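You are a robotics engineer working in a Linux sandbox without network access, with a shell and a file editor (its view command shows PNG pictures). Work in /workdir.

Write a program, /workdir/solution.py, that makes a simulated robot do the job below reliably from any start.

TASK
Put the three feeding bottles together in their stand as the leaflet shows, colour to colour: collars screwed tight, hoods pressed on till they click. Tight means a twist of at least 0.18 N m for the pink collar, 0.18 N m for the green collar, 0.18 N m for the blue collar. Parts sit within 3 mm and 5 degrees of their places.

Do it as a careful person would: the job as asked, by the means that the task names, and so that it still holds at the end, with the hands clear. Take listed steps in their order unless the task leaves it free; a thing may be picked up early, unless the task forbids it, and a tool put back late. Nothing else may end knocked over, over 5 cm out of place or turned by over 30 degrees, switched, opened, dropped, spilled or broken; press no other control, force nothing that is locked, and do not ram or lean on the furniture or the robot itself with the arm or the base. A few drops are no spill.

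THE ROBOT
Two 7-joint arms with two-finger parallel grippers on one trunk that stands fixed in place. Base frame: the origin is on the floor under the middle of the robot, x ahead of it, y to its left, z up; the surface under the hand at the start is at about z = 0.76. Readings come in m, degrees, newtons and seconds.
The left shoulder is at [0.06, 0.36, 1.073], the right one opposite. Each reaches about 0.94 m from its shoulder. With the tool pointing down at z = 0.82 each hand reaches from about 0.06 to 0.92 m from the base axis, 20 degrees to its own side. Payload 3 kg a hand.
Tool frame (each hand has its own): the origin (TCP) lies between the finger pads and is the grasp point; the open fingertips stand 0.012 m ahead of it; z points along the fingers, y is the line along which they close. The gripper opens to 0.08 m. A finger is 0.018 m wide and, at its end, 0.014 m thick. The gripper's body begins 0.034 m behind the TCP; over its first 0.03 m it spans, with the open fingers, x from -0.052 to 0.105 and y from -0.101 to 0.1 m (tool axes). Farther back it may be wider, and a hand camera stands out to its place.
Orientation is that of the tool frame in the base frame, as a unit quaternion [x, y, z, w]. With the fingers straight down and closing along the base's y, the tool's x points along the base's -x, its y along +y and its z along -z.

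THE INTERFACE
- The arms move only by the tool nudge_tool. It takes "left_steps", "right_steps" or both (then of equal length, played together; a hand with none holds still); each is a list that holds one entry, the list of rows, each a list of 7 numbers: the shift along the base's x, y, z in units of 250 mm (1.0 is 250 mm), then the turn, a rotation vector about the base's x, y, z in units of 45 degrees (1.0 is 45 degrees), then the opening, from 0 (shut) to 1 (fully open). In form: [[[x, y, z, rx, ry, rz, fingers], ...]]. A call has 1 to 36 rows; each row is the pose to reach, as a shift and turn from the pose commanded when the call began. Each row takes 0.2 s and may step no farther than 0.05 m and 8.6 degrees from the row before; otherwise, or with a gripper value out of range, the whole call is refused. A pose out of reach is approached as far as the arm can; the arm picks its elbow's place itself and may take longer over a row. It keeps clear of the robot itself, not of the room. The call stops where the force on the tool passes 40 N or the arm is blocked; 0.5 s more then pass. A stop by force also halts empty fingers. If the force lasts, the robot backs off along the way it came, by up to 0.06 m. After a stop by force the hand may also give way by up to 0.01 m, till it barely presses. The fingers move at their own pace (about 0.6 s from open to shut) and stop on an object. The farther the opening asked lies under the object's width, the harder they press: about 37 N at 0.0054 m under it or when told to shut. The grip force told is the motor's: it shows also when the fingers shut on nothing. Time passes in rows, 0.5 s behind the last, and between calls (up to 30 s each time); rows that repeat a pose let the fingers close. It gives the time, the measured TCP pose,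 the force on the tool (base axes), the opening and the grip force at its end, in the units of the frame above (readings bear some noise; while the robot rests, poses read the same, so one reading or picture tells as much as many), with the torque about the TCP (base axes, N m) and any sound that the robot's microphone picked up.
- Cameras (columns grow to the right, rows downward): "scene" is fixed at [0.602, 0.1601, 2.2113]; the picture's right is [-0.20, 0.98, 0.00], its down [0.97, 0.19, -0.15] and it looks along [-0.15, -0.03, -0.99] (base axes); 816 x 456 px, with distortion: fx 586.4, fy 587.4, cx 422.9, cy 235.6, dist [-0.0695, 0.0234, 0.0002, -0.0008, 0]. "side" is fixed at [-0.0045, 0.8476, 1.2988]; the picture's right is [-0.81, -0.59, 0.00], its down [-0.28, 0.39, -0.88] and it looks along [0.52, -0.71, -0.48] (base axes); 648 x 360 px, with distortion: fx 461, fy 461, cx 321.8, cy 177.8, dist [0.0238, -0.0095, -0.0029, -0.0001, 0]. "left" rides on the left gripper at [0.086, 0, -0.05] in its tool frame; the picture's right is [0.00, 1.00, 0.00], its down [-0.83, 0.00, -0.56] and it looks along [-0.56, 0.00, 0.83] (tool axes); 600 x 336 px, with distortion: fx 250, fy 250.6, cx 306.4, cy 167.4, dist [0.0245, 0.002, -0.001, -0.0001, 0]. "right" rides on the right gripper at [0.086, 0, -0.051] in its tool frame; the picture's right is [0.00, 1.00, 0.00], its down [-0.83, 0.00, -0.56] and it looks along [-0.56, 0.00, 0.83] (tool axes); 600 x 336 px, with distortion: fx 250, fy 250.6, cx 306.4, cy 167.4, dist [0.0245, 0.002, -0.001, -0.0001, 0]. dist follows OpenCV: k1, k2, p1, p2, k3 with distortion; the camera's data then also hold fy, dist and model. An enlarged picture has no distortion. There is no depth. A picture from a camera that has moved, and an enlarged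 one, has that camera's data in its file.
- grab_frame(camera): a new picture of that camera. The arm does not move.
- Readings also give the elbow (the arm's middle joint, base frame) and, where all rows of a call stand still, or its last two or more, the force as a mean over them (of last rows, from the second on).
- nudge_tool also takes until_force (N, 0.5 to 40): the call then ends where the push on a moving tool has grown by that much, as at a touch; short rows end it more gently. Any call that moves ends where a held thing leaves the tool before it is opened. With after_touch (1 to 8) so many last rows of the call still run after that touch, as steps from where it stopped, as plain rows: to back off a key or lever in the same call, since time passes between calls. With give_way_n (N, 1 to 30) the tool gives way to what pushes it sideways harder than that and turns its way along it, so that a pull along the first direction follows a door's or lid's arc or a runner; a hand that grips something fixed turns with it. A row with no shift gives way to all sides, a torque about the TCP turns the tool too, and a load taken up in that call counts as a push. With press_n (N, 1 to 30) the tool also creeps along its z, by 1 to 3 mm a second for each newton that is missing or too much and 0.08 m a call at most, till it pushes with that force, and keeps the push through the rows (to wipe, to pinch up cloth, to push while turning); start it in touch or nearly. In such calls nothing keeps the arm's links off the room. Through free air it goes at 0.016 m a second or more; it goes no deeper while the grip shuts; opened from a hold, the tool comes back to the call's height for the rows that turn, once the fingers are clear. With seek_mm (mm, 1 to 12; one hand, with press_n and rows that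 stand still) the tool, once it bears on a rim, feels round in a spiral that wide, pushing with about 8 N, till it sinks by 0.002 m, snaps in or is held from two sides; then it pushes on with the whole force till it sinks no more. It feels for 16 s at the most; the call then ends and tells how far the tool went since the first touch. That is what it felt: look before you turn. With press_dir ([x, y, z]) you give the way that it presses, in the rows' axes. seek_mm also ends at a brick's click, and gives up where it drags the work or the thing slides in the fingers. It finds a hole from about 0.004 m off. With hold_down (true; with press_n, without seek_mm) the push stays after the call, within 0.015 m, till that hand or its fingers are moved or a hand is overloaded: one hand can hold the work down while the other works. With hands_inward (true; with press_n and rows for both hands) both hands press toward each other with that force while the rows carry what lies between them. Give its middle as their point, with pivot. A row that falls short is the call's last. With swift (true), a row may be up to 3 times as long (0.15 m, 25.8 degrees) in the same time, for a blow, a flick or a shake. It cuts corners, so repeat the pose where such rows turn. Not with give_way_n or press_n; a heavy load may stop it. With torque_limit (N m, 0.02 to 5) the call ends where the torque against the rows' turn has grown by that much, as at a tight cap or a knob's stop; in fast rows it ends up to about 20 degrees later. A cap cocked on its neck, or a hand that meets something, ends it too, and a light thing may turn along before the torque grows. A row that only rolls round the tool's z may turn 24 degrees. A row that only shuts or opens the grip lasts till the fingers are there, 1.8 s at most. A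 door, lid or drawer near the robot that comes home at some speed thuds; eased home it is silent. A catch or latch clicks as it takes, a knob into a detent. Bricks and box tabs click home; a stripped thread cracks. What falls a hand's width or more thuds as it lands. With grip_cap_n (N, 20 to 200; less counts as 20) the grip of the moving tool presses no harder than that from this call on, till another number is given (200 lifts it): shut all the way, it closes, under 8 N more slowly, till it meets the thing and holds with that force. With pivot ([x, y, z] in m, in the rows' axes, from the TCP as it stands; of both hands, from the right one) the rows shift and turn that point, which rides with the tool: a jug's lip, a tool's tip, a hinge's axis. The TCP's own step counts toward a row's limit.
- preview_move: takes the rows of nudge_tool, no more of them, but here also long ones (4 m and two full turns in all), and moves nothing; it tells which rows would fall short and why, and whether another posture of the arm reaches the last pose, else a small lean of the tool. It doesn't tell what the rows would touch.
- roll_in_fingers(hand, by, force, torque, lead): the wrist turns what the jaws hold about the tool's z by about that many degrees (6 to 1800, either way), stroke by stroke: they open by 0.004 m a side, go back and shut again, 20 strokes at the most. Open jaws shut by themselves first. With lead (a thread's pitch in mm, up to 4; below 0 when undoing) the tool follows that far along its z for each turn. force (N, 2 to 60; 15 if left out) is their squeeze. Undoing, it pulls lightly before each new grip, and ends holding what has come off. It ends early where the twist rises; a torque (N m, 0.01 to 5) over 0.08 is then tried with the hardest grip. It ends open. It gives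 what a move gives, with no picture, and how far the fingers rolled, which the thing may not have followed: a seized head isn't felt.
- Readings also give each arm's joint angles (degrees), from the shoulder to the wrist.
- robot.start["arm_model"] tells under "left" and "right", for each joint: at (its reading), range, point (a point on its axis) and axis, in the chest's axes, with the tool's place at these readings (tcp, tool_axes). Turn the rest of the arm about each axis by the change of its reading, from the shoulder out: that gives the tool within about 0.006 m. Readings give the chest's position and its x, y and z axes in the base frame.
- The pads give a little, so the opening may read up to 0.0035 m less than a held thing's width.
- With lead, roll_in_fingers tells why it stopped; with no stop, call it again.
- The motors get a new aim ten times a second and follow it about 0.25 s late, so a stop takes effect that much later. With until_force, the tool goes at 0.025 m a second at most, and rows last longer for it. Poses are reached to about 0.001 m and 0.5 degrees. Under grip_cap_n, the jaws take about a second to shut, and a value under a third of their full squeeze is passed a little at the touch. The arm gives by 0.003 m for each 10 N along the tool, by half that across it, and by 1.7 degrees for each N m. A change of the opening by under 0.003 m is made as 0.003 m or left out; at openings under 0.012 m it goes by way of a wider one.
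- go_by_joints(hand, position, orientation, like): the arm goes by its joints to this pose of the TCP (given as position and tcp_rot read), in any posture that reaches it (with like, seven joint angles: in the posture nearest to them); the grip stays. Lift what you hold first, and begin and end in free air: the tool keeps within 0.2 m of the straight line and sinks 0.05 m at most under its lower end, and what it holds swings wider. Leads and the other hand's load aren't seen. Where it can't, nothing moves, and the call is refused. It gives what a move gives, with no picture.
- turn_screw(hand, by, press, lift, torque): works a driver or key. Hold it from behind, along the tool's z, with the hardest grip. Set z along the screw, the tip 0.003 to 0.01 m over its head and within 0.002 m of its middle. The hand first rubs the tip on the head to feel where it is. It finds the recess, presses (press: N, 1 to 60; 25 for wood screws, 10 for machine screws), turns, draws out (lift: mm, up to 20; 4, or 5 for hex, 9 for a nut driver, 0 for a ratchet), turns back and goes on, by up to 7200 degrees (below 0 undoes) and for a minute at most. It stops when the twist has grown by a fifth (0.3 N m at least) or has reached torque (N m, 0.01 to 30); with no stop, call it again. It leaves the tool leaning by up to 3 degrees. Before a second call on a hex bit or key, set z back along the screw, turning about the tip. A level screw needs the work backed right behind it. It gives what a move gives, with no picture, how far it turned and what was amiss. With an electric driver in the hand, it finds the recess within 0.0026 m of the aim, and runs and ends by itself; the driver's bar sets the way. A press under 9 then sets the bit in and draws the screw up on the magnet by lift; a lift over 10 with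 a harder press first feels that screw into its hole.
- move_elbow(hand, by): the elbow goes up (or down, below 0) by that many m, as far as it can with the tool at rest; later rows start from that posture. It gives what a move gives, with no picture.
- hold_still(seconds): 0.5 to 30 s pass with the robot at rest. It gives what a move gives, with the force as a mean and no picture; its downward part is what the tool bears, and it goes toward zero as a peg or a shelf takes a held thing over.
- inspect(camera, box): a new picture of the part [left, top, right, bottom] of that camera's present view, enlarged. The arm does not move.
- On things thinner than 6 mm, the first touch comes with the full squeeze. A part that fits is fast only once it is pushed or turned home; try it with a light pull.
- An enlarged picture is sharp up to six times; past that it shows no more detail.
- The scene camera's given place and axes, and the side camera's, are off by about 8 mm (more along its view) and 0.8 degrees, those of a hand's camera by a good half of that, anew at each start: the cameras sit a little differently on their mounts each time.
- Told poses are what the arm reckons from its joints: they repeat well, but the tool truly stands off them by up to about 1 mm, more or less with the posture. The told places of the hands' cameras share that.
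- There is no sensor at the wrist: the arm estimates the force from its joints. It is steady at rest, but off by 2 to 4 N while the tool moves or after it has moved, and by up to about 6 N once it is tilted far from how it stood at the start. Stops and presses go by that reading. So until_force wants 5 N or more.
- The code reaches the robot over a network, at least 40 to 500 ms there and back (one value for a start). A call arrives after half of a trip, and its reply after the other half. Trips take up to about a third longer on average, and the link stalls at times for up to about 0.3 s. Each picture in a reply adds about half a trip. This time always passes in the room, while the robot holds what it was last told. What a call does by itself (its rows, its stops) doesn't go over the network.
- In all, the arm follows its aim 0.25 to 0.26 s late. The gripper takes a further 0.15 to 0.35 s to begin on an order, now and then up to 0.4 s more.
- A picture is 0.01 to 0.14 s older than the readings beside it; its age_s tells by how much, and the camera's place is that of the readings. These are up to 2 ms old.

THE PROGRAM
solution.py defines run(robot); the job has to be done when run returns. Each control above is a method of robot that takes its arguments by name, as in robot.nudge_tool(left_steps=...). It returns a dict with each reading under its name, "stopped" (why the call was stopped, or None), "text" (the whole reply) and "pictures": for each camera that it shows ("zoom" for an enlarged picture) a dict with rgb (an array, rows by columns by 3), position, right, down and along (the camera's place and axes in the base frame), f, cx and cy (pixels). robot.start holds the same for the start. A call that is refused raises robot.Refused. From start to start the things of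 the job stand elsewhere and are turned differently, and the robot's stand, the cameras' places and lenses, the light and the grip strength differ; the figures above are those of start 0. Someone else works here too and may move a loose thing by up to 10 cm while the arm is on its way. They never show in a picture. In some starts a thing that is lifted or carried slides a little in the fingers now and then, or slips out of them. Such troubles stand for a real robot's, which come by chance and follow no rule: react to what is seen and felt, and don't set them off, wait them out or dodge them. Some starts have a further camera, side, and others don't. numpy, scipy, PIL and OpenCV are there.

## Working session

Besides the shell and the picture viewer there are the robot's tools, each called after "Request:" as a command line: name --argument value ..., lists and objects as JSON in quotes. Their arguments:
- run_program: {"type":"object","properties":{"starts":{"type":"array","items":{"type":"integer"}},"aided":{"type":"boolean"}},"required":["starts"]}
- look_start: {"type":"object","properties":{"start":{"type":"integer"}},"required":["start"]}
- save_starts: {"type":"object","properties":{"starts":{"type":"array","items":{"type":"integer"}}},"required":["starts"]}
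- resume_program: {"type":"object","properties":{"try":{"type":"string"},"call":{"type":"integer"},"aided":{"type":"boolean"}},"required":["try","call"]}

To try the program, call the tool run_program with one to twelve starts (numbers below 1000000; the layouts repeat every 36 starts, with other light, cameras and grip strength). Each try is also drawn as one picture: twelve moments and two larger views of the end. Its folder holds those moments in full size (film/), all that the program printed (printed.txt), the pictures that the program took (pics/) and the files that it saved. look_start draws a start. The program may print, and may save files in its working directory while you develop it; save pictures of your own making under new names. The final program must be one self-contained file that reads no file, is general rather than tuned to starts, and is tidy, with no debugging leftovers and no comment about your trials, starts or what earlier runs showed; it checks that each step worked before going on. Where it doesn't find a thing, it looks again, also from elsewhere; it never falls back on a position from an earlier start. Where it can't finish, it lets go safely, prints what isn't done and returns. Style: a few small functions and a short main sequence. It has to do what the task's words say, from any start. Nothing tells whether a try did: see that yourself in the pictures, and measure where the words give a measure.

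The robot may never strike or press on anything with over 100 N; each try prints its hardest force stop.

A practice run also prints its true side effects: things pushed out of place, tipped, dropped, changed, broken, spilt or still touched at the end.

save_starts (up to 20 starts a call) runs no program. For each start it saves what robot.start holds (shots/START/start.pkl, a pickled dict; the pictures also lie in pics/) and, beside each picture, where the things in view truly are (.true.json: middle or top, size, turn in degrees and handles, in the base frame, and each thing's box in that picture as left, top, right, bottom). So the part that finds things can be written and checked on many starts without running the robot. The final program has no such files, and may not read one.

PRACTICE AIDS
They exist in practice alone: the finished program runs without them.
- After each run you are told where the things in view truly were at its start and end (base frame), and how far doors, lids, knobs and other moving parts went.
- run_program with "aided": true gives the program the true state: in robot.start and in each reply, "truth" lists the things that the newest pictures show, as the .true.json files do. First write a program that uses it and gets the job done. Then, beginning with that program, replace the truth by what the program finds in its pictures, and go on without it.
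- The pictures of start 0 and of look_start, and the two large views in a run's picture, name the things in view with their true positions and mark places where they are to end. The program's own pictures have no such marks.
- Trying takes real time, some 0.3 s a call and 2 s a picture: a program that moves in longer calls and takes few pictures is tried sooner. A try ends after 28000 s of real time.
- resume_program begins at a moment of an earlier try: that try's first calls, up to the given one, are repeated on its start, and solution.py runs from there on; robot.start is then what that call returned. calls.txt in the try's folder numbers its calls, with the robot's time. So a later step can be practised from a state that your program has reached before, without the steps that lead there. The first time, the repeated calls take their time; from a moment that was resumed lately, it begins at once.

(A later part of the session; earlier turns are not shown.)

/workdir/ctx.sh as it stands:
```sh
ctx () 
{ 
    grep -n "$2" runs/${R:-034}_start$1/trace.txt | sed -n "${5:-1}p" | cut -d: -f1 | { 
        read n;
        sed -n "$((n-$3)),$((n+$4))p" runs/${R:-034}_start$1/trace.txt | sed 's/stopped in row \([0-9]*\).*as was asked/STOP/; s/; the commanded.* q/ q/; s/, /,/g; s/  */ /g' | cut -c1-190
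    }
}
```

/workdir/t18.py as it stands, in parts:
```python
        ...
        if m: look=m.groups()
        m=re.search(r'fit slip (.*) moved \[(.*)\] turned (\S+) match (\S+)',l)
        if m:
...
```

```bash
cd /workdir; for s in 60 61 62 63 64 65 66 67 68 69 70 71; do echo "$s: $(grep 'fit check_load' runs/034_start$s/trace.txt | sed 's/.*check_load //; s/moved \[/ /; s/\] turned/ /; s/,//g' | awk '{n=NF; for(i=1;i<=NF;i++) if($i=="match") m=i; z=$(m-2); if (z>2.5||z<-2.5) printf "%s(%s m%s) ", $(m-5), z, $(m+1)}')"; done
```

```text
60: tube(-3.0 m0.79) tube(4.9 m0.55) tube(2.7 m0.64) tube(-4.0 m0.83) tube(-3.3 m0.85) tube(5.5 m0.80) tube(14.6 m0.12) tube(-4.1 m0.64) tube(-11.1 m0.82) tube(-10.2 m0.85) tube(-8.2 m0.85) tube(-4.0 m0.79) tube(14.5 m0.43) tube(16.9 m0.23) tube(8.9 m0.13) tube(5.6 m0.56) tube(4.7 m0.63) tube(-2.6 m0.83) tube(3.8 m0.83) tube(8.8 m0.65) tube(12.0 m0.15) tube(-9.7 m0.82) tube(-8.4 m0.85) tube(-5.9 m0.84) tube(20.5 m0.20) tube(-2.7 m0.16) hood(3.5 m0.86) 
61: tube(-11.5 m0.36) tube(-11.4 m0.38) tube(-7.7 m0.39) tube(-3.6 m0.77) tube(3.4 m0.28) tube(3.7 m0.37) tube(-13.6 m0.35) tube(-18.0 m0.39) tube(-14.7 m0.38) tube(-4.3 m0.52) tube(-5.6 m0.77) tube(3.4 m0.27) tube(3.9 m0.72) tube(-12.8 m0.40) tube(-13.4 m0.43) tube(-9.8 m0.41) tube(-3.0 m0.78) tube(3.3 m0.27) tube(3.8 m0.47) tube(-17.0 m0.41) tube(-17.5 m0.41) tube(-16.7 m0.42) tube(-5.2 m0.53) tube(-5.0 m0.78) teat(2.6 m0.61) 
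62: tube(-3.0 m0.51) tube(-4.0 m0.67) tube(-4.8 m0.89) tube(-7.1 m0.88) tube(6.5 m0.38) tube(-3.3 m0.40) tube(-3.6 m0.38) tube(-7.1 m0.51) tube(-3.0 m0.47) tube(-7.9 m0.62) tube(-11.6 m0.76) tube(-11.8 m0.78) tube(6.2 m0.24) tube(13.2 m0.23) tube(-8.9 m0.39) 
63: tube(-9.6 m0.41) tube(-6.4 m0.33) tube(5.5 m0.82) tube(3.0 m0.35) tube(-14.1 m0.35) tube(-12.9 m0.31) tube(7.9 m0.48) tube(-4.6 m0.82) tube(-7.4 m0.83) tube(-5.7 m0.71) tube(-4.2 m0.39) tube(-7.2 m0.39) tube(4.4 m0.77) tube(-3.1 m0.02) tube(-11.3 m0.39) tube(-14.0 m0.39) tube(-5.5 m0.83) tube(-8.3 m0.83) tube(-8.1 m0.70) tube(-3.6 m0.08) hood(2.9 m0.88) hood(3.2 m0.97) 
64: tube(16.1 m0.64) tube(7.1 m0.29) tube(-4.5 m0.71) tube(4.1 m0.79) tube(12.9 m0.77) tube(27.0 m0.65) tube(20.5 m0.41) tube(33.0 m0.41) tube(44.8 m0.41) tube(15.0 m0.43) tube(-4.9 m0.65) tube(-9.3 m0.68) tube(8.9 m0.74) tube(22.8 m0.65) tube(34.5 m0.63) tube(45.1 m0.52) tube(53.7 m0.51) tube(5.4 m0.21) tube(8.2 m0.30) tube(-8.1 m0.72) tube(8.4 m0.74) tube(22.7 m0.66) tube(34.5 m0.62) tube(45.7 m0.57) tube(23.8 m0.51) tube(17.6 m0.45) tube(-8.7 m0.67) tube(-13.5 m0.74) tube(-5.8 m0.71) tube(3.9 m0.68) tube(17.1 m0.65) tube(29.3 m0.65) tube(41.2 m0.59) tube(7.8 m0.38) tube(14.0 m0.46) tube(16.9 m0.54) tube(7.5 m0.56) tube(5.6 m0.81) tube(5.7 m0.33) tube(8.3 m0.47) tube(10.0 m0.51) tube(6.7 m0.79) tube(-5.9 m0.78) tube(-4.3 m0.83) tube(-5.7 m0.78) tube(-9.4 m0.45) tube(2.9 m0.75) tube(15.8 m0.42) tube(26.6 m0.74) tube(14.9 m0.76) tube(4.1 m0.77) tube(-5.3 m0.73) tube(-5.3 m0.67) tube(12.9 m0.54) tube(8.1 m0.55) tube(-5.8 m0.70) tube(9.4 m0.36) tube(20.5 m0.75) tube(8.7 m0.75) tube(-10.5 m0.70) tube(-6.2 m0.60) tube(6.4 m0.56) tube(4.4 m0.33) tube(17.1 m0.49) tube(10.5 m0.60) tube(13.5 m0.64) tube(-9.8 m0.67) tube(5.5 m0.45) tube(3.4 m0.45) tube(4.8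 m0.14) tube(9.4 m0.32) tube(10.7 m0.58) tube(13.6 m0.65) tube(-10.3 m0.66) tube(-6.0 m0.51) tube(5.3 m0.45) tube(3.6 m0.43) tube(8.3 m0.41) tube(13.6 m0.40) tube(27.5 m0.71) tube(15.7 m0.76) tube(3.1 m0.76) tube(-7.6 m0.78) tube(-5.9 m0.58) tube(6.9 m0.43) tube(8.7 m0.53) tube(14.6 m0.35) tube(21.2 m0.74) tube(8.9 m0.76) tube(-3.7 m0.76) tube(-12.5 m0.75) tube(-3.7 m0.51) collar(-4.2 m0.91) 
65: tube(5.3 m0.48) tube(-6.9 m0.87) tube(-5.0 m0.87) tube(21.8 m0.23) tube(4.5 m0.03) tube(2.9 m0.24) tube(-4.1 m0.47) tube(-13.9 m0.86) tube(-11.9 m0.86) tube(-9.2 m0.86) tube(14.6 m0.31) tube(-3.4 m0.82) tube(-2.9 m0.81) tube(8.0 m0.76) tube(9.0 m0.06) tube(-6.1 m0.62) tube(-5.3 m0.67) tube(-10.6 m0.83) tube(-9.8 m0.81) tube(-7.5 m0.83) tube(6.2 m0.64) tube(17.5 m0.26) tube(5.7 m0.11) tube(-2.6 m0.76) tube(9.2 m0.65) tube(6.9 m0.64) tube(3.3 m0.56) tube(-3.5 m0.78) tube(7.8 m0.73) tube(5.8 m0.08) tube(-2.8 m0.10) tube(-3.7 m0.55) tube(-10.4 m0.80) tube(-8.3 m0.78) tube(16.8 m0.45) tube(9.8 m0.15) tube(6.0 m0.07) hood(3.0 m0.93) 
66: tube(-3.2 m0.50) tube(-8.3 m0.69) tube(-9.4 m0.88) tube(-7.9 m0.88) tube(-5.8 m0.88) tube(-3.1 m0.89) tube(8.5 m0.58) tube(-4.0 m0.05) tube(-10.4 m0.51) tube(-12.9 m0.67) tube(-16.5 m0.87) tube(-14.9 m0.87) tube(-12.8 m0.88) tube(-4.6 m0.70) tube(12.2 m0.30) tube(5.8 m0.05) tube(-2.6 m0.72) tube(-3.7 m0.51) tube(-8.1 m0.59) tube(-10.3 m0.88) tube(-8.9 m0.87) tube(-6.6 m0.86) tube(-3.8 m0.87) tube(5.0 m0.60) tube(7.1 m0.06) tube(4.9 m0.27) tube(-10.1 m0.52) tube(-12.5 m0.61) tube(-17.0 m0.86) tube(-15.7 m0.88) tube(-13.7 m0.87) tube(-5.0 m0.69) tube(12.7 m0.32) tube(8.3 m0.14) tube(-18.4 m0.43) tube(-13.9 m0.35) tube(3.2 m0.75) tube(-2.7 m0.77) tube(-4.8 m0.71) tube(5.4 m0.15) tube(-4.9 m0.06) tube(-14.8 m0.33) tube(-3.3 m0.33) tube(-3.6 m0.54) tube(-5.9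 m0.46) tube(-9.5 m0.77) tube(-11.2 m0.71) tube(-4.6 m0.34) tube(-13.5 m0.43) tube(-14.7 m0.43) tube(6.7 m0.71) tube(2.9 m0.71) tube(-2.9 m0.68) tube(6.0 m0.06) tube(-18.8 m0.39) tube(-20.0 m0.39) tube(4.6 m0.41) tube(-4.0 m0.71) tube(-7.3 m0.73) tube(-8.0 m0.64) tube(-5.1 m0.35) tube(5.5 m0.20) hood(3.2 m0.65) hood(2.6 m0.76) hood(3.2 m0.69) 
67: tube(3.2 m0.28) tube(-10.7 m0.58) tube(-10.0 m0.65) tube(-6.9 m0.72) tube(5.5 m0.58) tube(5.3 m0.21) tube(7.4 m0.20) tube(-2.8 m0.29) tube(-16.9 m0.56) tube(-15.8 m0.65) tube(-13.6 m0.72) tube(-6.1 m0.64) tube(-3.6 m0.64) tube(3.1 m0.16) tube(4.6 m0.26) tube(-10.4 m0.66) tube(-8.8 m0.72) tube(-6.8 m0.74) tube(5.5 m0.61) tube(-3.5 m0.13) tube(4.3 m0.23) tube(6.2 m0.23) tube(-16.6 m0.65) tube(-15.6 m0.69) tube(-12.8 m0.72) tube(-5.5 m0.65) tube(2.6 m0.05) tube(4.4 m0.19) tube(8.1 m0.31) tube(-8.4 m0.45) tube(-2.6 m0.75) tube(3.1 m0.80) tube(12.0 m0.60) tube(-5.0 m0.19) tube(5.2 m0.26) tube(-9.9 m0.70) tube(-7.8 m0.80) tube(-5.6 m0.80) tube(-3.2 m0.78) tube(4.7 m0.65) 
68: tube(12.2 m0.53) tube(31.5 m0.78) tube(19.7 m0.78) tube(9.6 m0.80) tube(-4.0 m0.81) tube(-9.2 m0.79) tube(5.7 m0.52) tube(25.3 m0.80) tube(14.1 m0.79) tube(4.8 m0.80) tube(-4.1 m0.80) tube(-9.5 m0.78) tube(-4.8 m0.33) tube(-5.6 m0.34) tube(6.6 m0.72) tube(-10.0 m0.30) tube(12.9 m0.39) tube(7.4 m0.73) tube(4.2 m0.74) tube(3.3 m0.07) tube(3.8 m0.04) tube(-6.9 m0.31) tube(6.1 m0.39) tube(3.7 m0.40) tube(-2.8 m0.75) tube(-5.1 m0.77) tube(-6.7 m0.78) tube(4.2 m0.38) tube(6.5 m0.07) tube(-15.6 m0.42) tube(13.0 m0.43) tube(10.4 m0.43) tube(5.5 m0.16) tube(-10.6 m0.35) tube(3.6 m0.44) tube(-7.2 m0.76) tube(-9.4 m0.73) tube(-10.3 m0.74) tube(-11.2 m0.39) tube(12.4 m0.41) tube(9.7 m0.40) tube(2.7 m0.74) tube(5.7 m0.37) tube(-4.4 m0.34) tube(-3.8 m0.33) tube(4.1 m0.44) tube(2.8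 m0.42) tube(-7.2 m0.73) tube(-8.9 m0.71) tube(-5.3 m0.43) tube(3.1 m0.08) hood(2.8 m0.98) 
69: tube(2.9 m0.49) tube(17.4 m0.47) tube(25.6 m0.80) tube(12.2 m0.75) tube(-5.5 m0.71) tube(12.1 m0.53) tube(6.6 m0.53) tube(-5.1 m0.69) tube(26.2 m0.70) tube(16.7 m0.72) tube(5.5 m0.74) tube(-6.4 m0.75) tube(-11.7 m0.67) tube(6.0 m0.57) tube(3.2 m0.66) tube(2.8 m0.50) tube(15.9 m0.45) tube(23.1 m0.69) tube(11.8 m0.69) tube(-4.4 m0.75) tube(11.8 m0.60) tube(9.9 m0.59) tube(-7.6 m0.43) tube(16.5 m0.46) tube(16.4 m0.70) tube(5.4 m0.69) tube(-5.1 m0.66) tube(-11.0 m0.76) tube(5.4 m0.61) tube(3.2 m0.58) 
70: tube(-2.8 m0.82) hood(3.8 m0.64) 
71: tube(3.1 m0.73) tube(18.5 m0.51) tube(22.5 m0.65) tube(12.3 m0.74) tube(-6.0 m0.78) tube(11.4 m0.61) tube(9.4 m0.59) tube(-7.6 m0.68) tube(17.2 m0.51) tube(16.4 m0.70) tube(5.5 m0.72) tube(-3.4 m0.77) tube(-10.8 m0.77) tube(4.7 m0.64) tube(2.8 m0.59) tube(15.2 m0.46) tube(23.5 m0.64) tube(12.1 m0.67) tube(-11.3 m0.75) tube(6.5 m0.54) tube(4.9 m0.44) tube(11.7 m0.25) tube(8.1 m0.41) tube(12.2 m0.68) tube(-11.6 m0.73) tube(-3.5 m0.54) tube(5.7 m0.55) tube(4.8 m0.43) 
```

```bash
cd /workdir; . ./ctx.sh; grep -n "== hold_bottle" runs/034_start6[09]/trace.txt | cut -c1-100; ctx 69 "== hold_bottle right" 1 30 | cut -c1-170; cat t32.py; sed -n 1,200p fake.py
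```

```text
runs/034_start60/trace.txt:652: 478  814.6 == hold_bottle right cost 2.2 open 0.072 blue bottle
runs/034_start60/trace.txt:750: 525  882.6 == hold_bottle right cost 1.6 open 0.072 green bottle
runs/034_start60/trace.txt:778: 551  934.7 == hold_bottle right cost 1.5 open 0.072 pink bottle
runs/034_start69/trace.txt:637: 469  868.5 == hold_bottle right cost 2.2 open 0.072 blue bottle
runs/034_start69/trace.txt:662: 487  903.2 == hold_bottle right cost 2.2 open 0.072 blue bottle
runs/034_start69/trace.txt:695: 513  954.5 == hold_bottle right cost 2.2 open 0.072 blue bottle
runs/034_start69/trace.txt:728: 539 1006.5 == hold_bottle right cost 2.9 open 0.072 blue bottle
runs/034_start69/trace.txt:786: 584 1101.3 == hold_bottle left cost 2.6 open 0.072 blue bottle
runs/034_start69/trace.txt:817: 613 1174.0 == hold_bottle right cost 1.6 open 0.072 green bottle
runs/034_start69/trace.txt:846: 640 1231.2 == hold_bottle right cost 1.5 open 0.072 pink bottle
 469 868.5 == tighten blue
 469 868.5 == hold_bottle right cost 2.2 open 0.072 blue bottle
 470 876.8 r go [0.6493,-0.0379,1.0394] F [0.9,3.4,-0.5] Tz -0.27 w 0.0641 q [7,14,22,115,-20,27,12]
 471 879.6 r go [0.5051,-0.0945,0.9678] F [-0.9,0.4,1.0] Tz -0.05 w 0.0641 q [-44,34,53,134,-102,-26,34]
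 472 879.6 look 79 right confirm
 473 881.6 r jaws [0.5051,-0.0941,0.9677] F [-0.8,0.6,1.1] Tz -0.04 w 0.072 q [-44,34,53,133,-102,-26,34]
 474 883.2 r hold_bottle [0.5051,-0.094,0.9174] F [0.8,2.6,1.1] Tz -0.01 w 0.072 stopped in row 5 (right hand): the arm was blocked (forearm on something outside); the co
 474 883.2 !! stopped in row 5 (right hand): the arm was blocked (forearm on something outside); the commanded pose is now the measured one
 474 883.2 == recover
 475 884.6 r back_off [0.4956,-0.1253,0.9385] F [0.0,1.3,2.9] Tz 0.03 w 0.072 q [-52,40,54,137,-102,-23,25]
 476 886.6 r rise [0.4949,-0.1253,1.0392] F [0.6,1.1,0.8] Tz 0.03 w 0.072 q [-59,26,67,130,-121,-32,59]
 477 890.6 r park [0.38,-0.3097,1.1707] F [2.0,1.7,2.1] Tz -0.01 w 0.072 q [8,-36,0,136,2,90,8]
 478 893.0 l go [0.5199,0.1997,1.1697] F [-0.3,-0.3,0.1] Tz -0.11 w 0.0543 q [18,-7,0,111,3,86,18]
 479 893.0 look 80 left overview
 480 895.8 l go [0.3692,0.5007,1.17] F [0.0,-1.2,0.1] Tz -0.05 w 0.0543 q [-22,-34,0,135,-4,88,-22]
 481 895.8 look 81 left overview
 482 898.2 r go [0.5202,-0.1997,1.1701] F [2.4,2.1,0.7] Tz -0.03 w 0.072 q [17,-7,1,110,3,86,18]
 483 898.2 look 82 right overview
 484 900.6 r go [0.3597,-0.0199,1.1703] F [0.8,2.1,-0.4] Tz 0.05 w 0.072 q [44,-15,2,119,8,83,44]
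 485 900.6 look 83 right overview
 486 903.2 r go [0.3797,-0.3103,1.1702] F [-0.5,1.5,0.0] Tz -0.1 w 0.072 q [8,-36,0,136,2,90,7]
 487 903.2 look 84 right overview
 487 903.2 fit seen_top nipple moved [-1.2,0.3,0.0] turned 0.0 match 0.88 [0.5183,-0.0511,0.9096]
 487 903.2 fit seen_top nipple moved [-1.3,-0.3,0.0] turned 0.0 match 0.95 [0.5224,0.0342,0.9096]
 487 903.2 fit seen_top nipple moved [-0.7,-0.3,0.0] turned 0.0 match 0.99 [0.5272,0.12,0.9096]
 487 903.2 == tighten blue
 487 903.2 == hold_bottle right cost 2.2 open 0.072 blue bottle
 488 916.1 r go [0.5061,-0.0941,0.9674] F [-0.4,0.2,1.6] Tz -0.11 w 0.072 q [-44,33,53,134,-101,-26,33]
 489 916.1 look 85 right confirm
 490 917.7 r jaws [0.506,-0.0938,0.9674] F [-0.5,0.3,1.7] Tz -0.1 w 0.072 q [-44,34,53,134,-101,-26,33]
 491 919.2 r hold_bottle [0.5049,-0.0928,0.9145] F [-0.9,2.0,-0.3] Tz -0.17 w 0.072 stopped in row 5 (right hand): the arm was blocked (forearm on something outside); the
 491 919.2 !! stopped in row 5 (right hand): the arm was blocked (forearm on something outside); the commanded pose is now the measured one
from replay import *
np.set_printoptions(suppress=True,linewidth=200)
b=bench_call('034_start64',645); a=b.arms[1]
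way,lack=route(a,b.room(),balls(b.arms[0],b.arms[0].posture()[None]),a.stance(),a.home); print(lack,[(p.place.round(3),np.degrees(p.posture).round()) for p in way])
rows=[]
for f in sorted(glob.glob('runs/034*/trace.txt')):
    b=Bench(_F(int(f.split('start')[1][:2]))) if 0 else bench_call(f.split('/')[1],5); prev={}
    for l in open(f):
        m=re.match(r'\s*(\d+)\s+([\d.]+)\s+([lr]) (\w+).*?\[([^\]]*)\] F.* q (\[.*\])',l)
        if not m: continue
        q=np.radians(eval(m[6])); s=m[3]; c=b.arms[s=='r'].chain
        if s in prev and m[4] in('rise','carry','hold_bottle','back_off','pick') and 'stopped' not in l:
            p=prev[s]; P,R=c.forward(np.array([p,q]))[2:]
            if np.linalg.norm(P[0]-P[1])>.09 and np.abs(R[0]-R[1]).max()<.06:
                x=p[None]
                for k in np.linspace(0,1,13)[1:]: x,_=c.refine(x,(P[0]+k*(P[1]-P[0]))[None],R[1:],3)
                y,_=c.refine(p[None],P[1:],R[1:])
                rows.append((np.degrees(np.abs(x-q).max()),np.degrees(np.abs(y-q).max()),f[9:16],m[1],m[4],np.degrees(p).round(),np.degrees(q).round(),np.degrees(x[0]).round()))
        prev[s]=q
E=np.array([r[:2] for r in rows]); print(len(E),np.percentile(E,[50,90,99,100],axis=0).round(1))
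for r in sorted(rows,key=lambda r:-r[0])[:10]: print(*r[2:])
"""kinematic fake robot: runs the planner over the stored layouts. python3 fake.py first last"""
import os, lib, truth, pickle, sys, time, traceback
from lib import *
LAY=pickle.load(open('layouts.pkl','rb'))
try: TABLES=pickle.load(open('tables.pkl','rb'))
except Exception: TABLES={}
OUT=[]; S={}
class Robot:
    class Refused(Exception): pass
    def __init__(s,n): s.start=truth.start(n); s.n=n; s.clock=0
    def arm(s,side): return S['b'].arms[side=='right']
    def set(s,a,q):
        _,_,p,R=a.chain.forward(q[None]); a.readings.update({a.side+'_joint angles':np.degrees(q),a.side+'_position':p[0],a.side+'_tcp_rot':Rotation.from_matrix(R[0]).as_quat()})
    def check(s,a,path,what):
        b=S['b']; path=np.array(path); P,R=a.chain.forward(path)[2:]
        if a.load:
            pts=np.vstack(a.load.pieces())[::5]; low=np.array([(pts@r[2]).min()+p[2]-TABLE for p,r in zip(P,R)]); st=S['h'].setdefault(a.load.kind,np.zeros(3))
            for h,d in zip((low[1:]+low[:-1])/2,np.linalg.norm(np.diff(P,axis=0),axis=1)): st[int(h>.045)+int(h>.09)]+=d
        if any(f.name=='carry' for f in traceback.extract_stack()) and np.ptp(P[:,2])<.01: what='swing'
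        ends=[P[0],P[-1]]+([P[k]+R[k]@a.load.place for k in (0,-1)] if a.load else [])
        near=lambda t,r: any(np.linalg.norm((t.middle()-e)[:2])<r for e in ends)
        out=[] if what=='swing' else [t for t in b.loose if near(t,.045 if t.kind=='tube' else .025)]+[t for st in b.stacks.values() if near(st[0],.04) for t in st]
        hold=any(f.name in('hold_bottle','tighten') for f in traceback.extract_stack()) and what!='swing'
        if hold: out+=[t for st in b.stacks.values() for t in st[1:]]
        room=b.room(*out); m=room.margin(a,path,a.width(),a.load if what=='swing' or P[:,2].min()>.9 else None).min()
        o=b.other(a); mine,his=balls(a,path),balls(o,o.posture()[None]); g=apart(mine[:,:6] if hold else mine,his).min()
        if m<.005 or g<.0:
            OUT.append('%s %s %s room %.0f other %.0f'%(a.side[0],what,[f.name for f in traceback.extract_stack()][3:-4],m*1000,g*1000))
    def go_by_joints(s,hand,position,orientation,like):
        a=s.arm(hand); q,ok=a.chain.refine(np.radians([like]),np.array([position]),Rotation.from_quat([orientation]).as_matrix())
        if not ok[0]: OUT.append('swing unreachable')
        s.check(a,np.linspace(a.posture(),q[0],24),'swing'); s.set(a,q[0]); s.clock+=3; return dict(stopped=None,text='')
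    def nudge_tool(s,left_steps=None,right_steps=None,**o):
        a=s.arm('left' if left_steps else 'right'); rows=np.array((left_steps or right_steps)[0]); p,R=a.pose(); q=a.posture()[None]; path=[q[0]]; short=False
        d=np.diff(np.vstack([np.zeros(7),rows]),axis=0)
        if len(rows)>36 or np.linalg.norm(d[:,:3],axis=1).max()>.2 or np.linalg.norm(d[:,3:6],axis=1).max()*45>(24 if abs(R[2,2])>.999 and not d[:,3:5].any() else 8.6): raise s.Refused('rows')
        if np.abs(rows[:,:6]).max()>1e-9:
          for r in rows[:-1] if len(rows)<8 else list(rows[:-2:2])+[rows[-1]]:
            q,ok=a.chain.refine(q,(p+r[:3]*.25)[None],(turn(np.radians(r[3:6]*45))@R)[None],16); path.append(q[0]); short|=not ok[0]
          if short and np.linalg.norm(a.chain.forward(q)[2][0]-p-rows[-1,:3]*.25)>.0015: OUT.append('short %s %.0f mm'%([f.name for f in traceback.extract_stack()][3:-3],1000*np.linalg.norm(a.chain.forward(q)[2][0]-p-rows[-1,:3]*.25)))
          s.check(a,path,'nudge'); s.set(a,q[0])
        w=rows[-1,6]*.08
        if w==0:
            w=a.width()
            if 'grip_cap_n' in o:
                t=min([t for t in S['b'].loose]+[st[-1] for st in S['b'].stacks.values()],key=lambda t:np.linalg.norm((t.at(np.linspace(0,np.vstack(SHAPES[t.kind])[:,2].max(),12)[:,None])-p)[:,:2],axis=1).min())
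                w=.0528 if t.kind=='collar' and .8<p[2]<.87 else HANDLING[t.kind].width
                if t.kind=='tube' and (p-t.place)@t.frame[:,2]<.075: w=.007
        a.readings[a.side+'_gripper_width']=w; s.clock+=.2*len(rows)+1
        return dict(stopped=None,text='heard: snap' if 'press_n' in o else '')
_init=Bench.__init__
def init(s,r): _init(s,r); S['b']=s; S['n']=r.n; [r.set(a,a.posture()) for a in s.arms]
Bench.__init__=init
class V:
    def hiding(s,p): return s
Arm.look=lambda s,*t:V()
Arm.check_load=lambda s,v:True
lib.fit=lambda things,*a,**k:[replace(t,match=1.0) for t in things]
Bench.confirm=lambda s,a:V()
def note_furniture(s,v):
    if s.table: return
    L=LAY[S['n']]; s.fixtures=[Thing(**t) for t in L['fix']]; s.note_stand([Thing(**t) for t in L['rings']]); back=s.fixtures[0].place[0]+0.11
    s.table=(np.array([back-.55,(-.45 if TABLES[S['n']]<-.43 and S['n']!=12 else -.396)]),np.array([back,.68])); S['parts']=[Thing(**t) for t in L['parts']]
Bench.note_furniture=note_furniture
def note_parts(s,v):
    if 'parts' in S:
        s.loose=S.pop('parts')
        if os.environ.get('L'):
            for k,p in enumerate(s.loose):
                if p.kind in os.environ['L'] and (p.colour in ('pink','amber')): s.loose[k]=settled(p.moved(0,turn(1.57*heading(S['n']*47+k*90)),p.middle()))
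        if os.environ.get('T'):
            l=foreseen(s,'collar'); s.stacks=l.stacks; s.loose=[p for p in s.loose if p.kind=='hood']; s.busy=(0,'pink')
            for st in s.stacks.values(): st[-1].worked=1
Bench.note_parts=note_parts; Bench.note_perched=lambda s,v:None
_cal=Bench.calibrate
def cal(s,a,v): _cal(s,a,v); a.mount+=1e-6
Bench.calibrate=cal
def twist(arm,helper):
    arm.press(25,-TWIST_STROKE,rows=15); release_collar(arm,TWIST_STROKE); return .6
lib.twist=twist
_ld=lib.lay_down
def lay_down(b,a):
    S['lay'].append(str(a.load)); _ld(b,a)
lib.lay_down=lay_down
lib.print=lambda s: OUT.append(s+str(S['b'].busy)) if 'tight at' not in s else None
def play(n):
    OUT.clear(); S['lay']=[]; S['h']={}; t0=time.time(); r=Robot(n)
    try: run(r)
    except Exception: OUT.append(traceback.format_exc()[-700:])
    print(n,'sim %.0f real %.0f'%(r.clock,time.time()-t0),S['lay'],*[k[:2]+'/'.join('%.1f'%x for x in v) for k,v in S['h'].items()],*['\n    %s x%d'%kv for kv in Counter(OUT).items()],flush=True)
if os.environ.get('T'): del STEPS['hood']
if __name__=='__main__':
    for n in map(int,sys.argv[1:]): play(n)
```

```bash
cd /workdir; grep -n -A14 "def strays" src_bak_033/g_room.py; grep -n "strays" src_bak_033/*.py; . ./ctx.sh; grep -n "!!" runs/034_start6[0456]/trace.txt | grep -v "no hand" | cut -c1-170 | awk '!s[substr($0,index($0,"!!"),60) substr($0,1,17)]++'; ctx 64 "blocked" 6 4
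```

```text
154:def strays(arm, postures):
155-    """Whether the tool leaves the straight line by more than the robot allows in a move by the joints."""
156-    places = arm.chain.forward(postures)[2]
157-    line = np.linspace(places[0], places[-1], 24)
158-    return np.linalg.norm(places[:, None] - line, axis=2).min(1).max() > 0.18 or places[:, 2].min() < line[:, 2].min() - 0.04
159-
160-
161-def route(arm, room, others, start, goal, skip=0):
162-    """The poses by which an arm best gets to a goal past the things and the other arm's balls, and by how much they lack room."""
163-    ways = []
164-    for way in itertools.islice(detours(arm, start, goal), skip, None):
165-        legs = [np.linspace(a.posture, b.posture, 30) for a, b in zip([start, *way], way)]
166-        gaps = np.minimum(room.margin(arm, np.vstack(legs), arm.width(), arm.load), apart(balls(arm, np.vstack(legs)), others))
167-        wanted = np.minimum(0.02, np.minimum(gaps[0] + 0.003 * np.arange(len(gaps)), gaps[-1] + 0.003 * np.arange(len(gaps))[::-1]))
168-        lack = min(0.01, gaps[0], gaps[-1]) - gaps.min()
src_bak_033/g_room.py:154:def strays(arm, postures):
src_bak_033/g_room.py:169:        cost = (wanted - gaps).max() + 2 * max(0, lack) + sum(0.002 + 0.015 * strays(arm, leg) for leg in legs)
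runs/034_start60/trace.txt:658: 483  824.3 !! stopped in row 6 (right hand): the arm was blocked; the commanded pose is now the measured one
runs/034_start60/trace.txt:661: 484  825.2 !! stopped in row 2 (right hand): the arm was blocked; the commanded pose is now the measured one
runs/034_start60/trace.txt:667: 486  828.2 !! stopped in row 3 (right hand): the arm was blocked (forearm on something outside); the commanded pose is now the measured on
runs/034_start60/trace.txt:670: 487  830.0 !! stopped in row 2 (right hand): the arm was blocked (forearm on something outside); the commanded pose is now the measured on
runs/034_start60/trace.txt:830: 596 1017.1 !! the green collar is not seen where it was
runs/034_start64/trace.txt:78:  56  100.1 !! the green bottle slipped out of the fingers
runs/034_start64/trace.txt:357: 192  329.6 !! the tube does not stay put in the fingers
runs/034_start64/trace.txt:674: 418  701.0 !! the part slipped out of the fingers
runs/034_start64/trace.txt:982: 647 1129.6 !! stopped (right hand): the arm was blocked; the commanded pose is now the measured one
runs/034_start64/trace.txt:985: 648 1131.2 !! stopped (right hand): the arm was blocked (forearm on something outside); the commanded pose is now the measured one
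runs/034_start65/trace.txt:174: 113  202.8 !! the tube slipped out of the fingers
runs/034_start65/trace.txt:495: 321  564.6 !! the blue collar slipped out of the fingers
runs/034_start65/trace.txt:690: 468  818.5 !! the pink collar slipped out of the fingers
runs/034_start65/trace.txt:887: 645 1136.7 !! stopped in row 1 (left hand): the force on the tool passed its limit at 40 N (the readings are from after the stop); the com
runs/034_start66/trace.txt:431: 258  525.4 !! the teat is not seen where it was
runs/034_start66/trace.txt:928: 669 1286.4 !! the pink collar is not seen where it was
 641 1115.0 l rise [0.5769,0.0318,1.044] F [-1.0,-0.8,-0.3] Tz 0.0 w 0.0639 q [27,12,6,107,-2,61,-139]
 642 1118.6 l park [0.37,0.4999,1.17] F [-0.1,-0.4,-0.4] Tz 0.07 w 0.0639 q [-22,-34,0,135,-4,88,-21]
 643 1120.0 r jaws [0.5653,0.0328,0.844] F [-2.9,0.3,-1.0] Tz -0.1 w 0.0696 q [104,68,-54,119,60,-7,23]
 644 1121.2 r back_off [0.5332,0.0344,0.8672] F [-2.8,2.1,-1.0] Tz -0.3 w 0.0696 q [112,66,-58,125,61,-4,24]
 645 1123.0 r rise [0.5328,0.0339,0.9672] F [-3.0,0.6,-2.4] Tz -0.3 w 0.0696 q [122,62,-72,130,56,5,23]
 646 1125.1 r park [0.4795,0.0341,1.2008] F [-1.8,0.5,-1.6] Tz -0.15 w 0.0696 q [143,60,-108,129,34,32,27]
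 647 1129.6 r park [0.4096,-0.0747,1.2741] F [-1.1,0.2,-2.8] Tz 0.11 w 0.0696 stopped (right hand): the arm was blocked q [67,-28,-25,118,-1,77,-38]
 647 1129.6 !! stopped (right hand): the arm was blocked; the commanded pose is now the measured one
 647 1129.6 == recover
 648 1131.2 r park [0.4115,-0.085,1.2798] F [-1.5,0.8,-3.5] Tz 0.02 w 0.0696 stopped (right hand): the arm was blocked (forearm on something outside) q [65,-28,-24,117,-1,79,-36]
 648 1131.2 !! stopped (right hand): the arm was blocked (forearm on something outside); the commanded pose is now the measured one
```

```bash
cd /workdir; python3 - <<'E'
import re,glob
for f in sorted(glob.glob('runs/034*/trace.txt')):
    on=False; out=[]
    for l in open(f):
        if '== pick' in l: 
            on='collar' in l
            if on: out.append('\n   '+l.split()[-2][0]+':')
        m=re.match(r'\s*(\d+)\s+([\d.]+)\s+([lr]) (\w+).*?\[([^\]]*)\] F.* w ([\d.]+)',l)
        if on and m and float(m[6])<.05:
            if m[4]=='jaws': out.append('z%.4f'%eval(m[5])[2])
            out.append(m[6][3:].ljust(3,'0'))
        if on and ('!!' in l or '== lower' in l): on=False; out.append('!!' if '!!' in l else '')
    print(f[9:16],*out)
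E
```

```text
start60 
   o: 462 z0.7846 462 462 462 462 462 462 462 462 462 462  
   o: z0.7846 465 465 465 465 465 465 465 465 465 465  
   o: z0.7843 465 465 465 465 465 465 465 465 465 465 465 
start61 
   o: 456 z0.7850 465 465 465 465 465 465 465 465 465 465  
   o: z0.7879 459 453 453 453 453 453 453 453 453 453 453 453  
   o: z0.7849 465 465 465 465 465 465 465 465 465 465 465 
start62 
   o: 458 z0.7846 470 470 470 470 470 470 470 470 470 470  
   o: z0.7840 467 467 467 467 467 467 467 458 458 368 !! 
   o: 461 z0.7840 470 470 458 458 458 368 !!
start63 
   o: 465 z0.7848 469 469 469 469 469 469 469 469 469 469  
   o: z0.7846 469 469 469 469 469 469 469 469 469  
   o: z0.7867 465 465 465 465 465 465 465 465 465 465 465 465 465 458 455 455 
start64 
   o: 459 z0.7851 459 459 459 459 459 459 459 459 459 459 459  
   o: z0.7841 459 459 459 459 459 459 459 459 459 456 456  
   o: z0.7844 456 456 456 456 456 456 456 456 456 456 
start65 
   o: 458 z0.7847 456 456 456 456 456 357 !! 
   o: z0.7841 462 462 462 462 462 462 462 462 462 462 462 462  
   o: z0.7848 458 458 357 !! 
   o: z0.7841 462 462 462 462 462 462 462 462 462 
start66 
   o: 462 z0.7867 469 469 469 469 469 469 469 469 469 469  
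   o: z0.7843 469 469 469 469 469 469 469 469 469 469  
   o: z0.7844 469 469 469 469 469 469 469 469 469 469 469 469 
start67 
   o: 455 z0.7845 465 465 465 463 463 463 463 463 463 463  
   o: z0.7843 463 463 463 463 463 463 463 463 463 463 463  
   o: z0.7840 465 465 465 465 465 465 465 465 465 465 465 465 
start68 
   o: 456 z0.7862 468 468 468 468 468 468 468 468 468 468 468  
   o: z0.7868 471 471 471 471 471 471 471 471 471 471 471  
   o: z0.7844 465 465 465 465 465 465 465 465 465 
start69 
   o: 459 z0.7849 468 468 468 468 468 468 468 468 468 468 468  
   o: z0.7846 468 468 462 462 462 462 462 462 462 462 462  
   o: z0.7853 468 468 468 468 468 468 468 468 468 468 468 468 
start70 
   o: 461 z0.7844 461 461 461 461 461 461 461 461 461 461  
   o: z0.7844 456 456 456 456 456 456 456 456 456 456  
   o: z0.7841 467 467 467 467 467 467 467 467 467 467 
start71 
   o: 462 z0.7860 462 462 462 462 462 462 462 462 462 462 462  
   o: z0.7849 458 458 458 458 458 458 458 458 458 458 458  
   o: z0.7842 471 471 471 471 471 471 471 471 471 471 471 
```

```bash
cd /workdir; cat t28.py; cat mkdrop.sh; cat dev_drop.py 2>/dev/null; R=030 python3 t28.py 2>&1 | tail -60
```

```text
# where dropped parts came to rest
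from replay import *
for d in sorted(glob.glob('runs/029_*')+glob.glob('runs/03[0-9]_*')):
    if len(sys.argv)>1 and d[5:8] not in sys.argv[1:]: continue
    L=pickle.load(open(d+'/log.pkl','rb')); S=L['states']; lines=open(d+'/trace.txt').read().split('\n')
    for k,l in enumerate(lines):
        if not (' DROP' in l and '!!' not in l or '!!' in l and 'slipped' in l): continue
        c=int(l.split()[0]); cs=max(x for x in S if x<c); s0=pickle.loads(S[cs]); ld=[(i,x) for i,x in enumerate(s0['loads']) if x]
        if not ld: continue
        i,x=ld[0]; b=bench_call(d[5:],c); part=Thing(**x).placed(*b.arms[i].pose())
        nxt=[int(m.split()[0]) for m in lines[k+1:] if ('== pick' in m or '== add' in m or '== run_down' in m or '== tighten' in m)]
        s1=pickle.loads(S[min([x for x in S if x>nxt[0]] or [max(S)])]) if nxt else pickle.loads(S[max(S)])
        old=[Thing(**t) for t in s0['loose']]; new=[Thing(**t) for t in s1['loose']]
        new=[t for t in new if t.kind==part.kind and t.colour==part.colour and not any(o.kind==t.kind and np.linalg.norm(o.middle()-t.middle())<.012 for o in old)]
        tb=s0['table']; m=part.middle()
        print(d[5:8],d[-2:],'nat' if 'slipped' in l else 'del',part.kind,'h=%.2f'%(np.vstack(part.pieces())[:,2].min()-TABLE),'edge %.2f'%min(m[0]-tb[0][0],m[1]-tb[0][1],tb[1][1]-m[1]),'->',['d=%.2f lean %.0f z%.0f'%(np.linalg.norm((t.middle()-m)[:2]),t.lean(),1000*(np.vstack(t.pieces())[:,2].min()-TABLE)) for t in new] or 'LOST?')
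#!/bin/sh
# dev build with deliberate drops: mkdrop.sh '"bottle","tube"'
./build.sh lib.py; (cat lib.py dev_log.py; echo "DROP_KINDS = ($1,)"; cat dev_drop.py) > solution.py; python3 -c "import solution"


import random
_swing, _pick2 = Arm.swing, pick
PLAN = {k: random.randrange(3) for k in DROP_KINDS}
def pick(bench, arm, part, grip):
    _pick2(bench, arm, part, grip)
    PLAN[part.kind] = PLAN.get(part.kind, -1) - 1
    STATE["drop"] = PLAN[part.kind] == -1
def swing(self, pose):
    if not (self.load and STATE.pop("drop", 0)): return _swing(self, pose)
    f = random.choice((0, 0, random.random(), random.random(), random.random()))
    if f:
        q = self.posture() * (1 - f) + pose.posture * f; _, _, p, R = self.chain.forward(q[None]); _swing(self, Pose(p[0], R[0], q))
    say("DROP", self.load, "%.2f" % f, self.held().middle(), "lean %.0f" % self.held().lean())
    lost, self.load = self.load, None
    self.jaws(self.width() + 0.006)
    raise Trouble(f"DROP {lost}")
Arm.swing = swing
029 40 nat teat h=0.41 edge 0.16 -> LOST?
029 41 nat bottle h=0.18 edge 0.25 -> ['d=0.10 lean 84 z-8']
029 41 nat bottle h=0.10 edge 0.18 -> ['d=0.05 lean 61 z-1']
029 42 nat tube h=0.21 edge 0.18 -> ['d=0.10 lean 82 z-0']
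029 42 nat teat h=0.20 edge 0.10 -> ['d=0.01 lean 0 z0']
029 45 nat bottle h=0.28 edge 0.12 -> ['d=0.21 lean 94 z-2']
030 48 del bottle h=0.11 edge 0.12 -> ['d=0.08 lean 92 z-2']
030 48 del tube h=0.20 edge 0.07 -> ['d=0.12 lean 82 z-1']
030 48 del hood h=0.22 edge 0.15 -> ['d=0.26 lean 98 z-1']
030 49 del bottle h=0.10 edge 0.24 -> ['d=0.06 lean 99 z3']
030 49 del collar h=0.20 edge 0.12 -> ['d=0.00 lean 0 z0']
030 49 del hood h=0.24 edge 0.27 -> ['d=0.11 lean 105 z-2']
030 50 del bottle h=0.11 edge 0.23 -> ['d=0.00 lean 1 z33']
030 50 del tube h=0.24 edge 0.24 -> LOST?
030 50 del teat h=0.20 edge 0.24 -> LOST?
030 50 del collar h=0.22 edge 0.22 -> ['d=0.01 lean 180 z0']
030 51 del bottle h=0.14 edge 0.17 -> ['d=0.09 lean 93 z-1']
030 52 del bottle h=0.11 edge 0.21 -> ['d=0.10 lean 93 z-3']
030 52 del tube h=0.20 edge 0.12 -> ['d=0.05 lean 81 z-1']
030 52 nat tube h=0.16 edge 0.12 -> LOST?
030 52 del teat h=0.20 edge 0.34 -> ['d=0.01 lean 0 z0']
030 52 nat collar h=0.23 edge 0.13 -> ['d=0.01 lean 180 z0']
030 53 del tube h=0.19 edge 0.01 -> LOST?
030 54 del bottle h=0.24 edge 0.25 -> ['d=0.11 lean 87 z-4']
030 54 del tube h=0.22 edge 0.12 -> ['d=0.02 lean 81 z0']
030 54 del hood h=0.22 edge 0.12 -> ['d=0.01 lean 0 z0']
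030 55 del bottle h=0.12 edge 0.13 -> LOST?
030 55 del tube h=0.21 edge 0.21 -> ['d=0.11 lean 82 z-0']
030 55 del hood h=0.24 edge 0.08 -> ['d=0.04 lean 13 z108']
030 56 del bottle h=0.28 edge 0.25 -> ['d=0.15 lean 91 z0']
030 56 del tube h=0.20 edge 0.07 -> ['d=0.06 lean 84 z1']
030 56 del teat h=0.19 edge 0.23 -> ['d=0.08 lean 116 z5']
030 57 del bottle h=0.13 edge 0.24 -> ['d=0.09 lean 93 z-2']
030 57 del tube h=0.21 edge 0.12 -> ['d=0.12 lean 81 z-1']
030 57 del teat h=0.20 edge 0.17 -> ['d=0.00 lean 0 z0']
030 57 del hood h=0.23 edge 0.29 -> ['d=0.00 lean 0 z0']
030 58 del bottle h=0.10 edge 0.19 -> ['d=0.13 lean 87 z-5']
030 58 del tube h=0.21 edge 0.09 -> ['d=0.02 lean 85 z0']
030 58 del teat h=0.20 edge 0.26 -> ['d=0.11 lean 113 z-0']
030 58 del collar h=0.23 edge 0.21 -> ['d=0.08 lean 0 z0']
030 59 del tube h=0.21 edge 0.15 -> ['d=0.03 lean 77 z2']
030 59 del collar h=0.23 edge 0.22 -> ['d=0.11 lean 180 z0']
034 62 nat collar h=0.19 edge 0.21 -> ['d=0.02 lean 180 z0']
034 62 nat collar h=0.14 edge 0.20 -> LOST?
034 64 nat bottle h=0.03 edge 0.28 -> ['d=0.06 lean 0 z0']
034 65 nat tube h=0.03 edge 0.13 -> ['d=0.03 lean 82 z0']
034 65 nat collar h=0.14 edge 0.12 -> ['d=0.05 lean 180 z0']
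034 65 nat collar h=0.03 edge 0.06 -> ['d=0.03 lean 0 z0']
```

```bash
cd /workdir; cat t16.py | head -40; cat t26.py; sed -n 80,140p replay.py; cat ed.py
```

```text
# surveys of a run: match of stack landmarks (present) and of absent ones; note_parts
from replay import *
import replay
def views_of(run, idx):
    d='runs/'+run; L=pickle.load(open(d+'/log.pkl','rb')); fs=sorted(glob.glob(d+'/pics/*zoom.png'), key=lambda f:int(os.path.basename(f).split('_')[0])); V=[]
    for i in idx:
        e=L['log'][i]; k=e['side']=='right'; c=pic.load(fs[i]); p,R=e['pose']
        v=View(c,e['state']['woods'][k],L['mounts'][k]).hiding([x@R.T+p for x in hand_shape(e['width'])[:2]+(Thing(**e['load']).pieces() if e['load'] else [])]); v.im=c['rgb']; v.e=e; V.append(v)
    return V
def surveys(run):
    L=pickle.load(open('runs/'+run+'/log.pkl','rb')); o=[i for i,e in enumerate(L['log']) if e['who']=='overview']
    return [o[k:k+5] for k in range(0,len(o),5)]
if __name__=='__main__':
  run=sys.argv[1]
  for k in map(int,sys.argv[2:]):
    idx=surveys(run)[k]; V=views_of(run,idx); b=bench_at(run,idx[-1]+(k==0)*7); t0=time.time()
    for a in b.arms: a.load=None
    b.note_furniture(V); print('survey',k,idx[0],[r.place[:2].round(4).tolist() for r in b.rings()], round(b.rings()[0].match,2))
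    for c,st in b.stacks.items():
        print(' ',c,len(st)-1,'top %.2f'%fit([landmark_of(st)],V)[0].match, end='; ')
        while st[1:] and fit([landmark_of(st)],V)[0].match<.2: st.pop()
        if len(st)<6:
            kind=KINDS[len(st)-1]; nxt=Thing(kind,{"tube": "purple", "teat": "amber"}.get(kind, c),np.append(st[0].place[:2],TABLE+HANDLING[kind].seat),np.eye(3))
            print('absent',kind,'%.2f'%fit([landmark_of(st+[nxt])],V)[0].match,'perched %.2f'%fit([replace(nxt,kind='flange' if kind=='tube' else kind,place=nxt.place+.005*UP)],V,FLOATS,.015)[0].match)
    b.note_parts(V); b.note_perched(V)
    print('  ',[(str(p),p.middle().round(3).tolist(),round(p.lean()),round(p.match,2)) for p in b.loose], dict(b.missing()), [b.stage(c) for c in COLOURS], round(time.time()-t0,1))
# replay all surveys of runs with the present code
from t16 import *
def groups(L):
    out=[]
    for i,e in enumerate(L):
        if e['who']=='overview':
            if out and (out[-1][-1]==i-1 or len(out)==1 and len(out[0])==5 and all(x['who']=='calibrate' for x in L[5:i])) and len(out[-1])<9 and not (len(out[-1])==5 and abs(e['pose'][0][0]-.52)<.01): out[-1].append(i)
            else: out.append([i])
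    return [g for g in out if len(g)>=5]
def brief(p): return '%s%s(%d,%d,%d)%d°%.2f'%(p.colour[0]*(p.colour in COLOURS),p.kind[:2],*(p.middle()*1000-[0,0,760]),p.lean(),p.match)
def replay_survey(run,idx,first=False):
    V=views_of(run,idx); b=bench_at(run,idx[0] if not first else 11); t0=time.time()
    before=[len(s)-1 for s in b.stacks.values()]; b.note_furniture(V[:5]); tops=[]
    for st in b.stacks.values():
        if st[1:]: t=seen_top(st,V[:5]); tops.append('%.2f/%.0f'%(t.match,1000*np.linalg.norm((t.middle()-st[0].place)[:2])))
        else: tops.append('abs%.2f'%seen_top(st+[seated('bottle',st)],V).match)
    b.note_stacks(V[:5]); b.note_parts(V)
    if b.missing(): b.note_perched(V)
    odd=[brief(p) for p in b.loose if p.match<.6 or p.kind!='tube' and p.lean()>20 or np.vstack(p.pieces())[:,2].min()>TABLE+.005]
    print(run[-2:],idx[0],len(idx),before,[len(s)-1 for s in b.stacks.values()],*tops,{c:round(t.lean()) for c,t in b.leaning.items()} or '',*odd,list(b.missing()) or '','%.0fs'%(time.time()-t0),flush=True)
    return b,V
if __name__=='__main__':
  for a in sys.argv[1:]:
    s,_,ks=a.partition(':'); run=os.environ.get('R','029')+'_start'+s; G=groups(pickle.load(open(f'runs/{run}/log.pkl','rb'))['log'])
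    for k in eval(ks+',') if ks else range(len(G)):
        if k<len(G): replay_survey(run,G[k],k==0)
    _,_,p,R=a.chain.forward(np.array(q)[None]); a.readings[a.side+'_joint angles']=np.degrees(q); a.readings[a.side+'_position']=p[0]; a.readings[a.side+'_tcp_rot']=Rotation.from_matrix(R[0]).as_quat()
def explain(b, arm, goal, start=None):
    other=b.other(arm); room=b.room(); path=np.linspace(arm.posture() if start is None else start,goal.posture,24)
    print('q',np.degrees(path[[0,-1]]).round().astype(int).tolist())
    print('room',(room.margin(arm,path,arm.width(),arm.load)*1000).round().astype(int).tolist())
    print('balls',((room.gap(balls(arm,path)[:,:8],.1)-BALL).min(0)*1000).round().astype(int).tolist())
    print('other',(apart(balls(arm,path),balls(other,other.posture()[None]))*1000).round().astype(int).tolist())
def bench_call(run, call):
    """bench as after a call, with both arms' logged postures"""
    L=pickle.load(open(f'runs/{run}/log.pkl','rb')); S=L['states']; s=pickle.loads(S[max(k for k in S if k<=call)]); b=Bench(_Fake(int(run.split('start')[1])))
    T=lambda d: d and Thing(**d)
    b.table=s['table']; b.fixtures=[T(d) for d in s['fixtures']]; b.loose=[T(d) for d in s['loose']]; b.stacks={c:[T(d) for d in v] for c,v in s['stacks'].items()}
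    for a,m,w,l,g in zip(b.arms,s['mounts'],s['woods'],s['loads'],s.get('swings',(0,0))): a.mount,a.wood,a.load,a.swings=m,w,T(l),g
    for l in open(f'runs/{run}/trace.txt'):
        m=re.match(r' *(\d+) +\S+ +([lr]) .* w (\S+) .*q (\[.*\])',l)
        if m and int(m[1])<=call:
            a=b.arms[m[2]=='r']; put(a,np.radians(eval(m[4]))); a.readings[a.side+'_gripper_width']=float(m[3])
    return b
def sub(f, a, b, n=1):
    p='src/'+f.removesuffix('.py')+'.py'; s=open(p).read(); assert s.count(a)>=1, (f,a[:60]); assert n==0 or s.count(a)==n,(f,a[:60],s.count(a)); open(p,'w').write(s.replace(a,b))
def between(f, a, b, new):
    p='src/'+f.removesuffix('.py')+'.py'; s=open(p).read(); i=s.index(a); j=s.index(b,i) if b else len(s); open(p,'w').write(s[:i]+new+s[j:])
```

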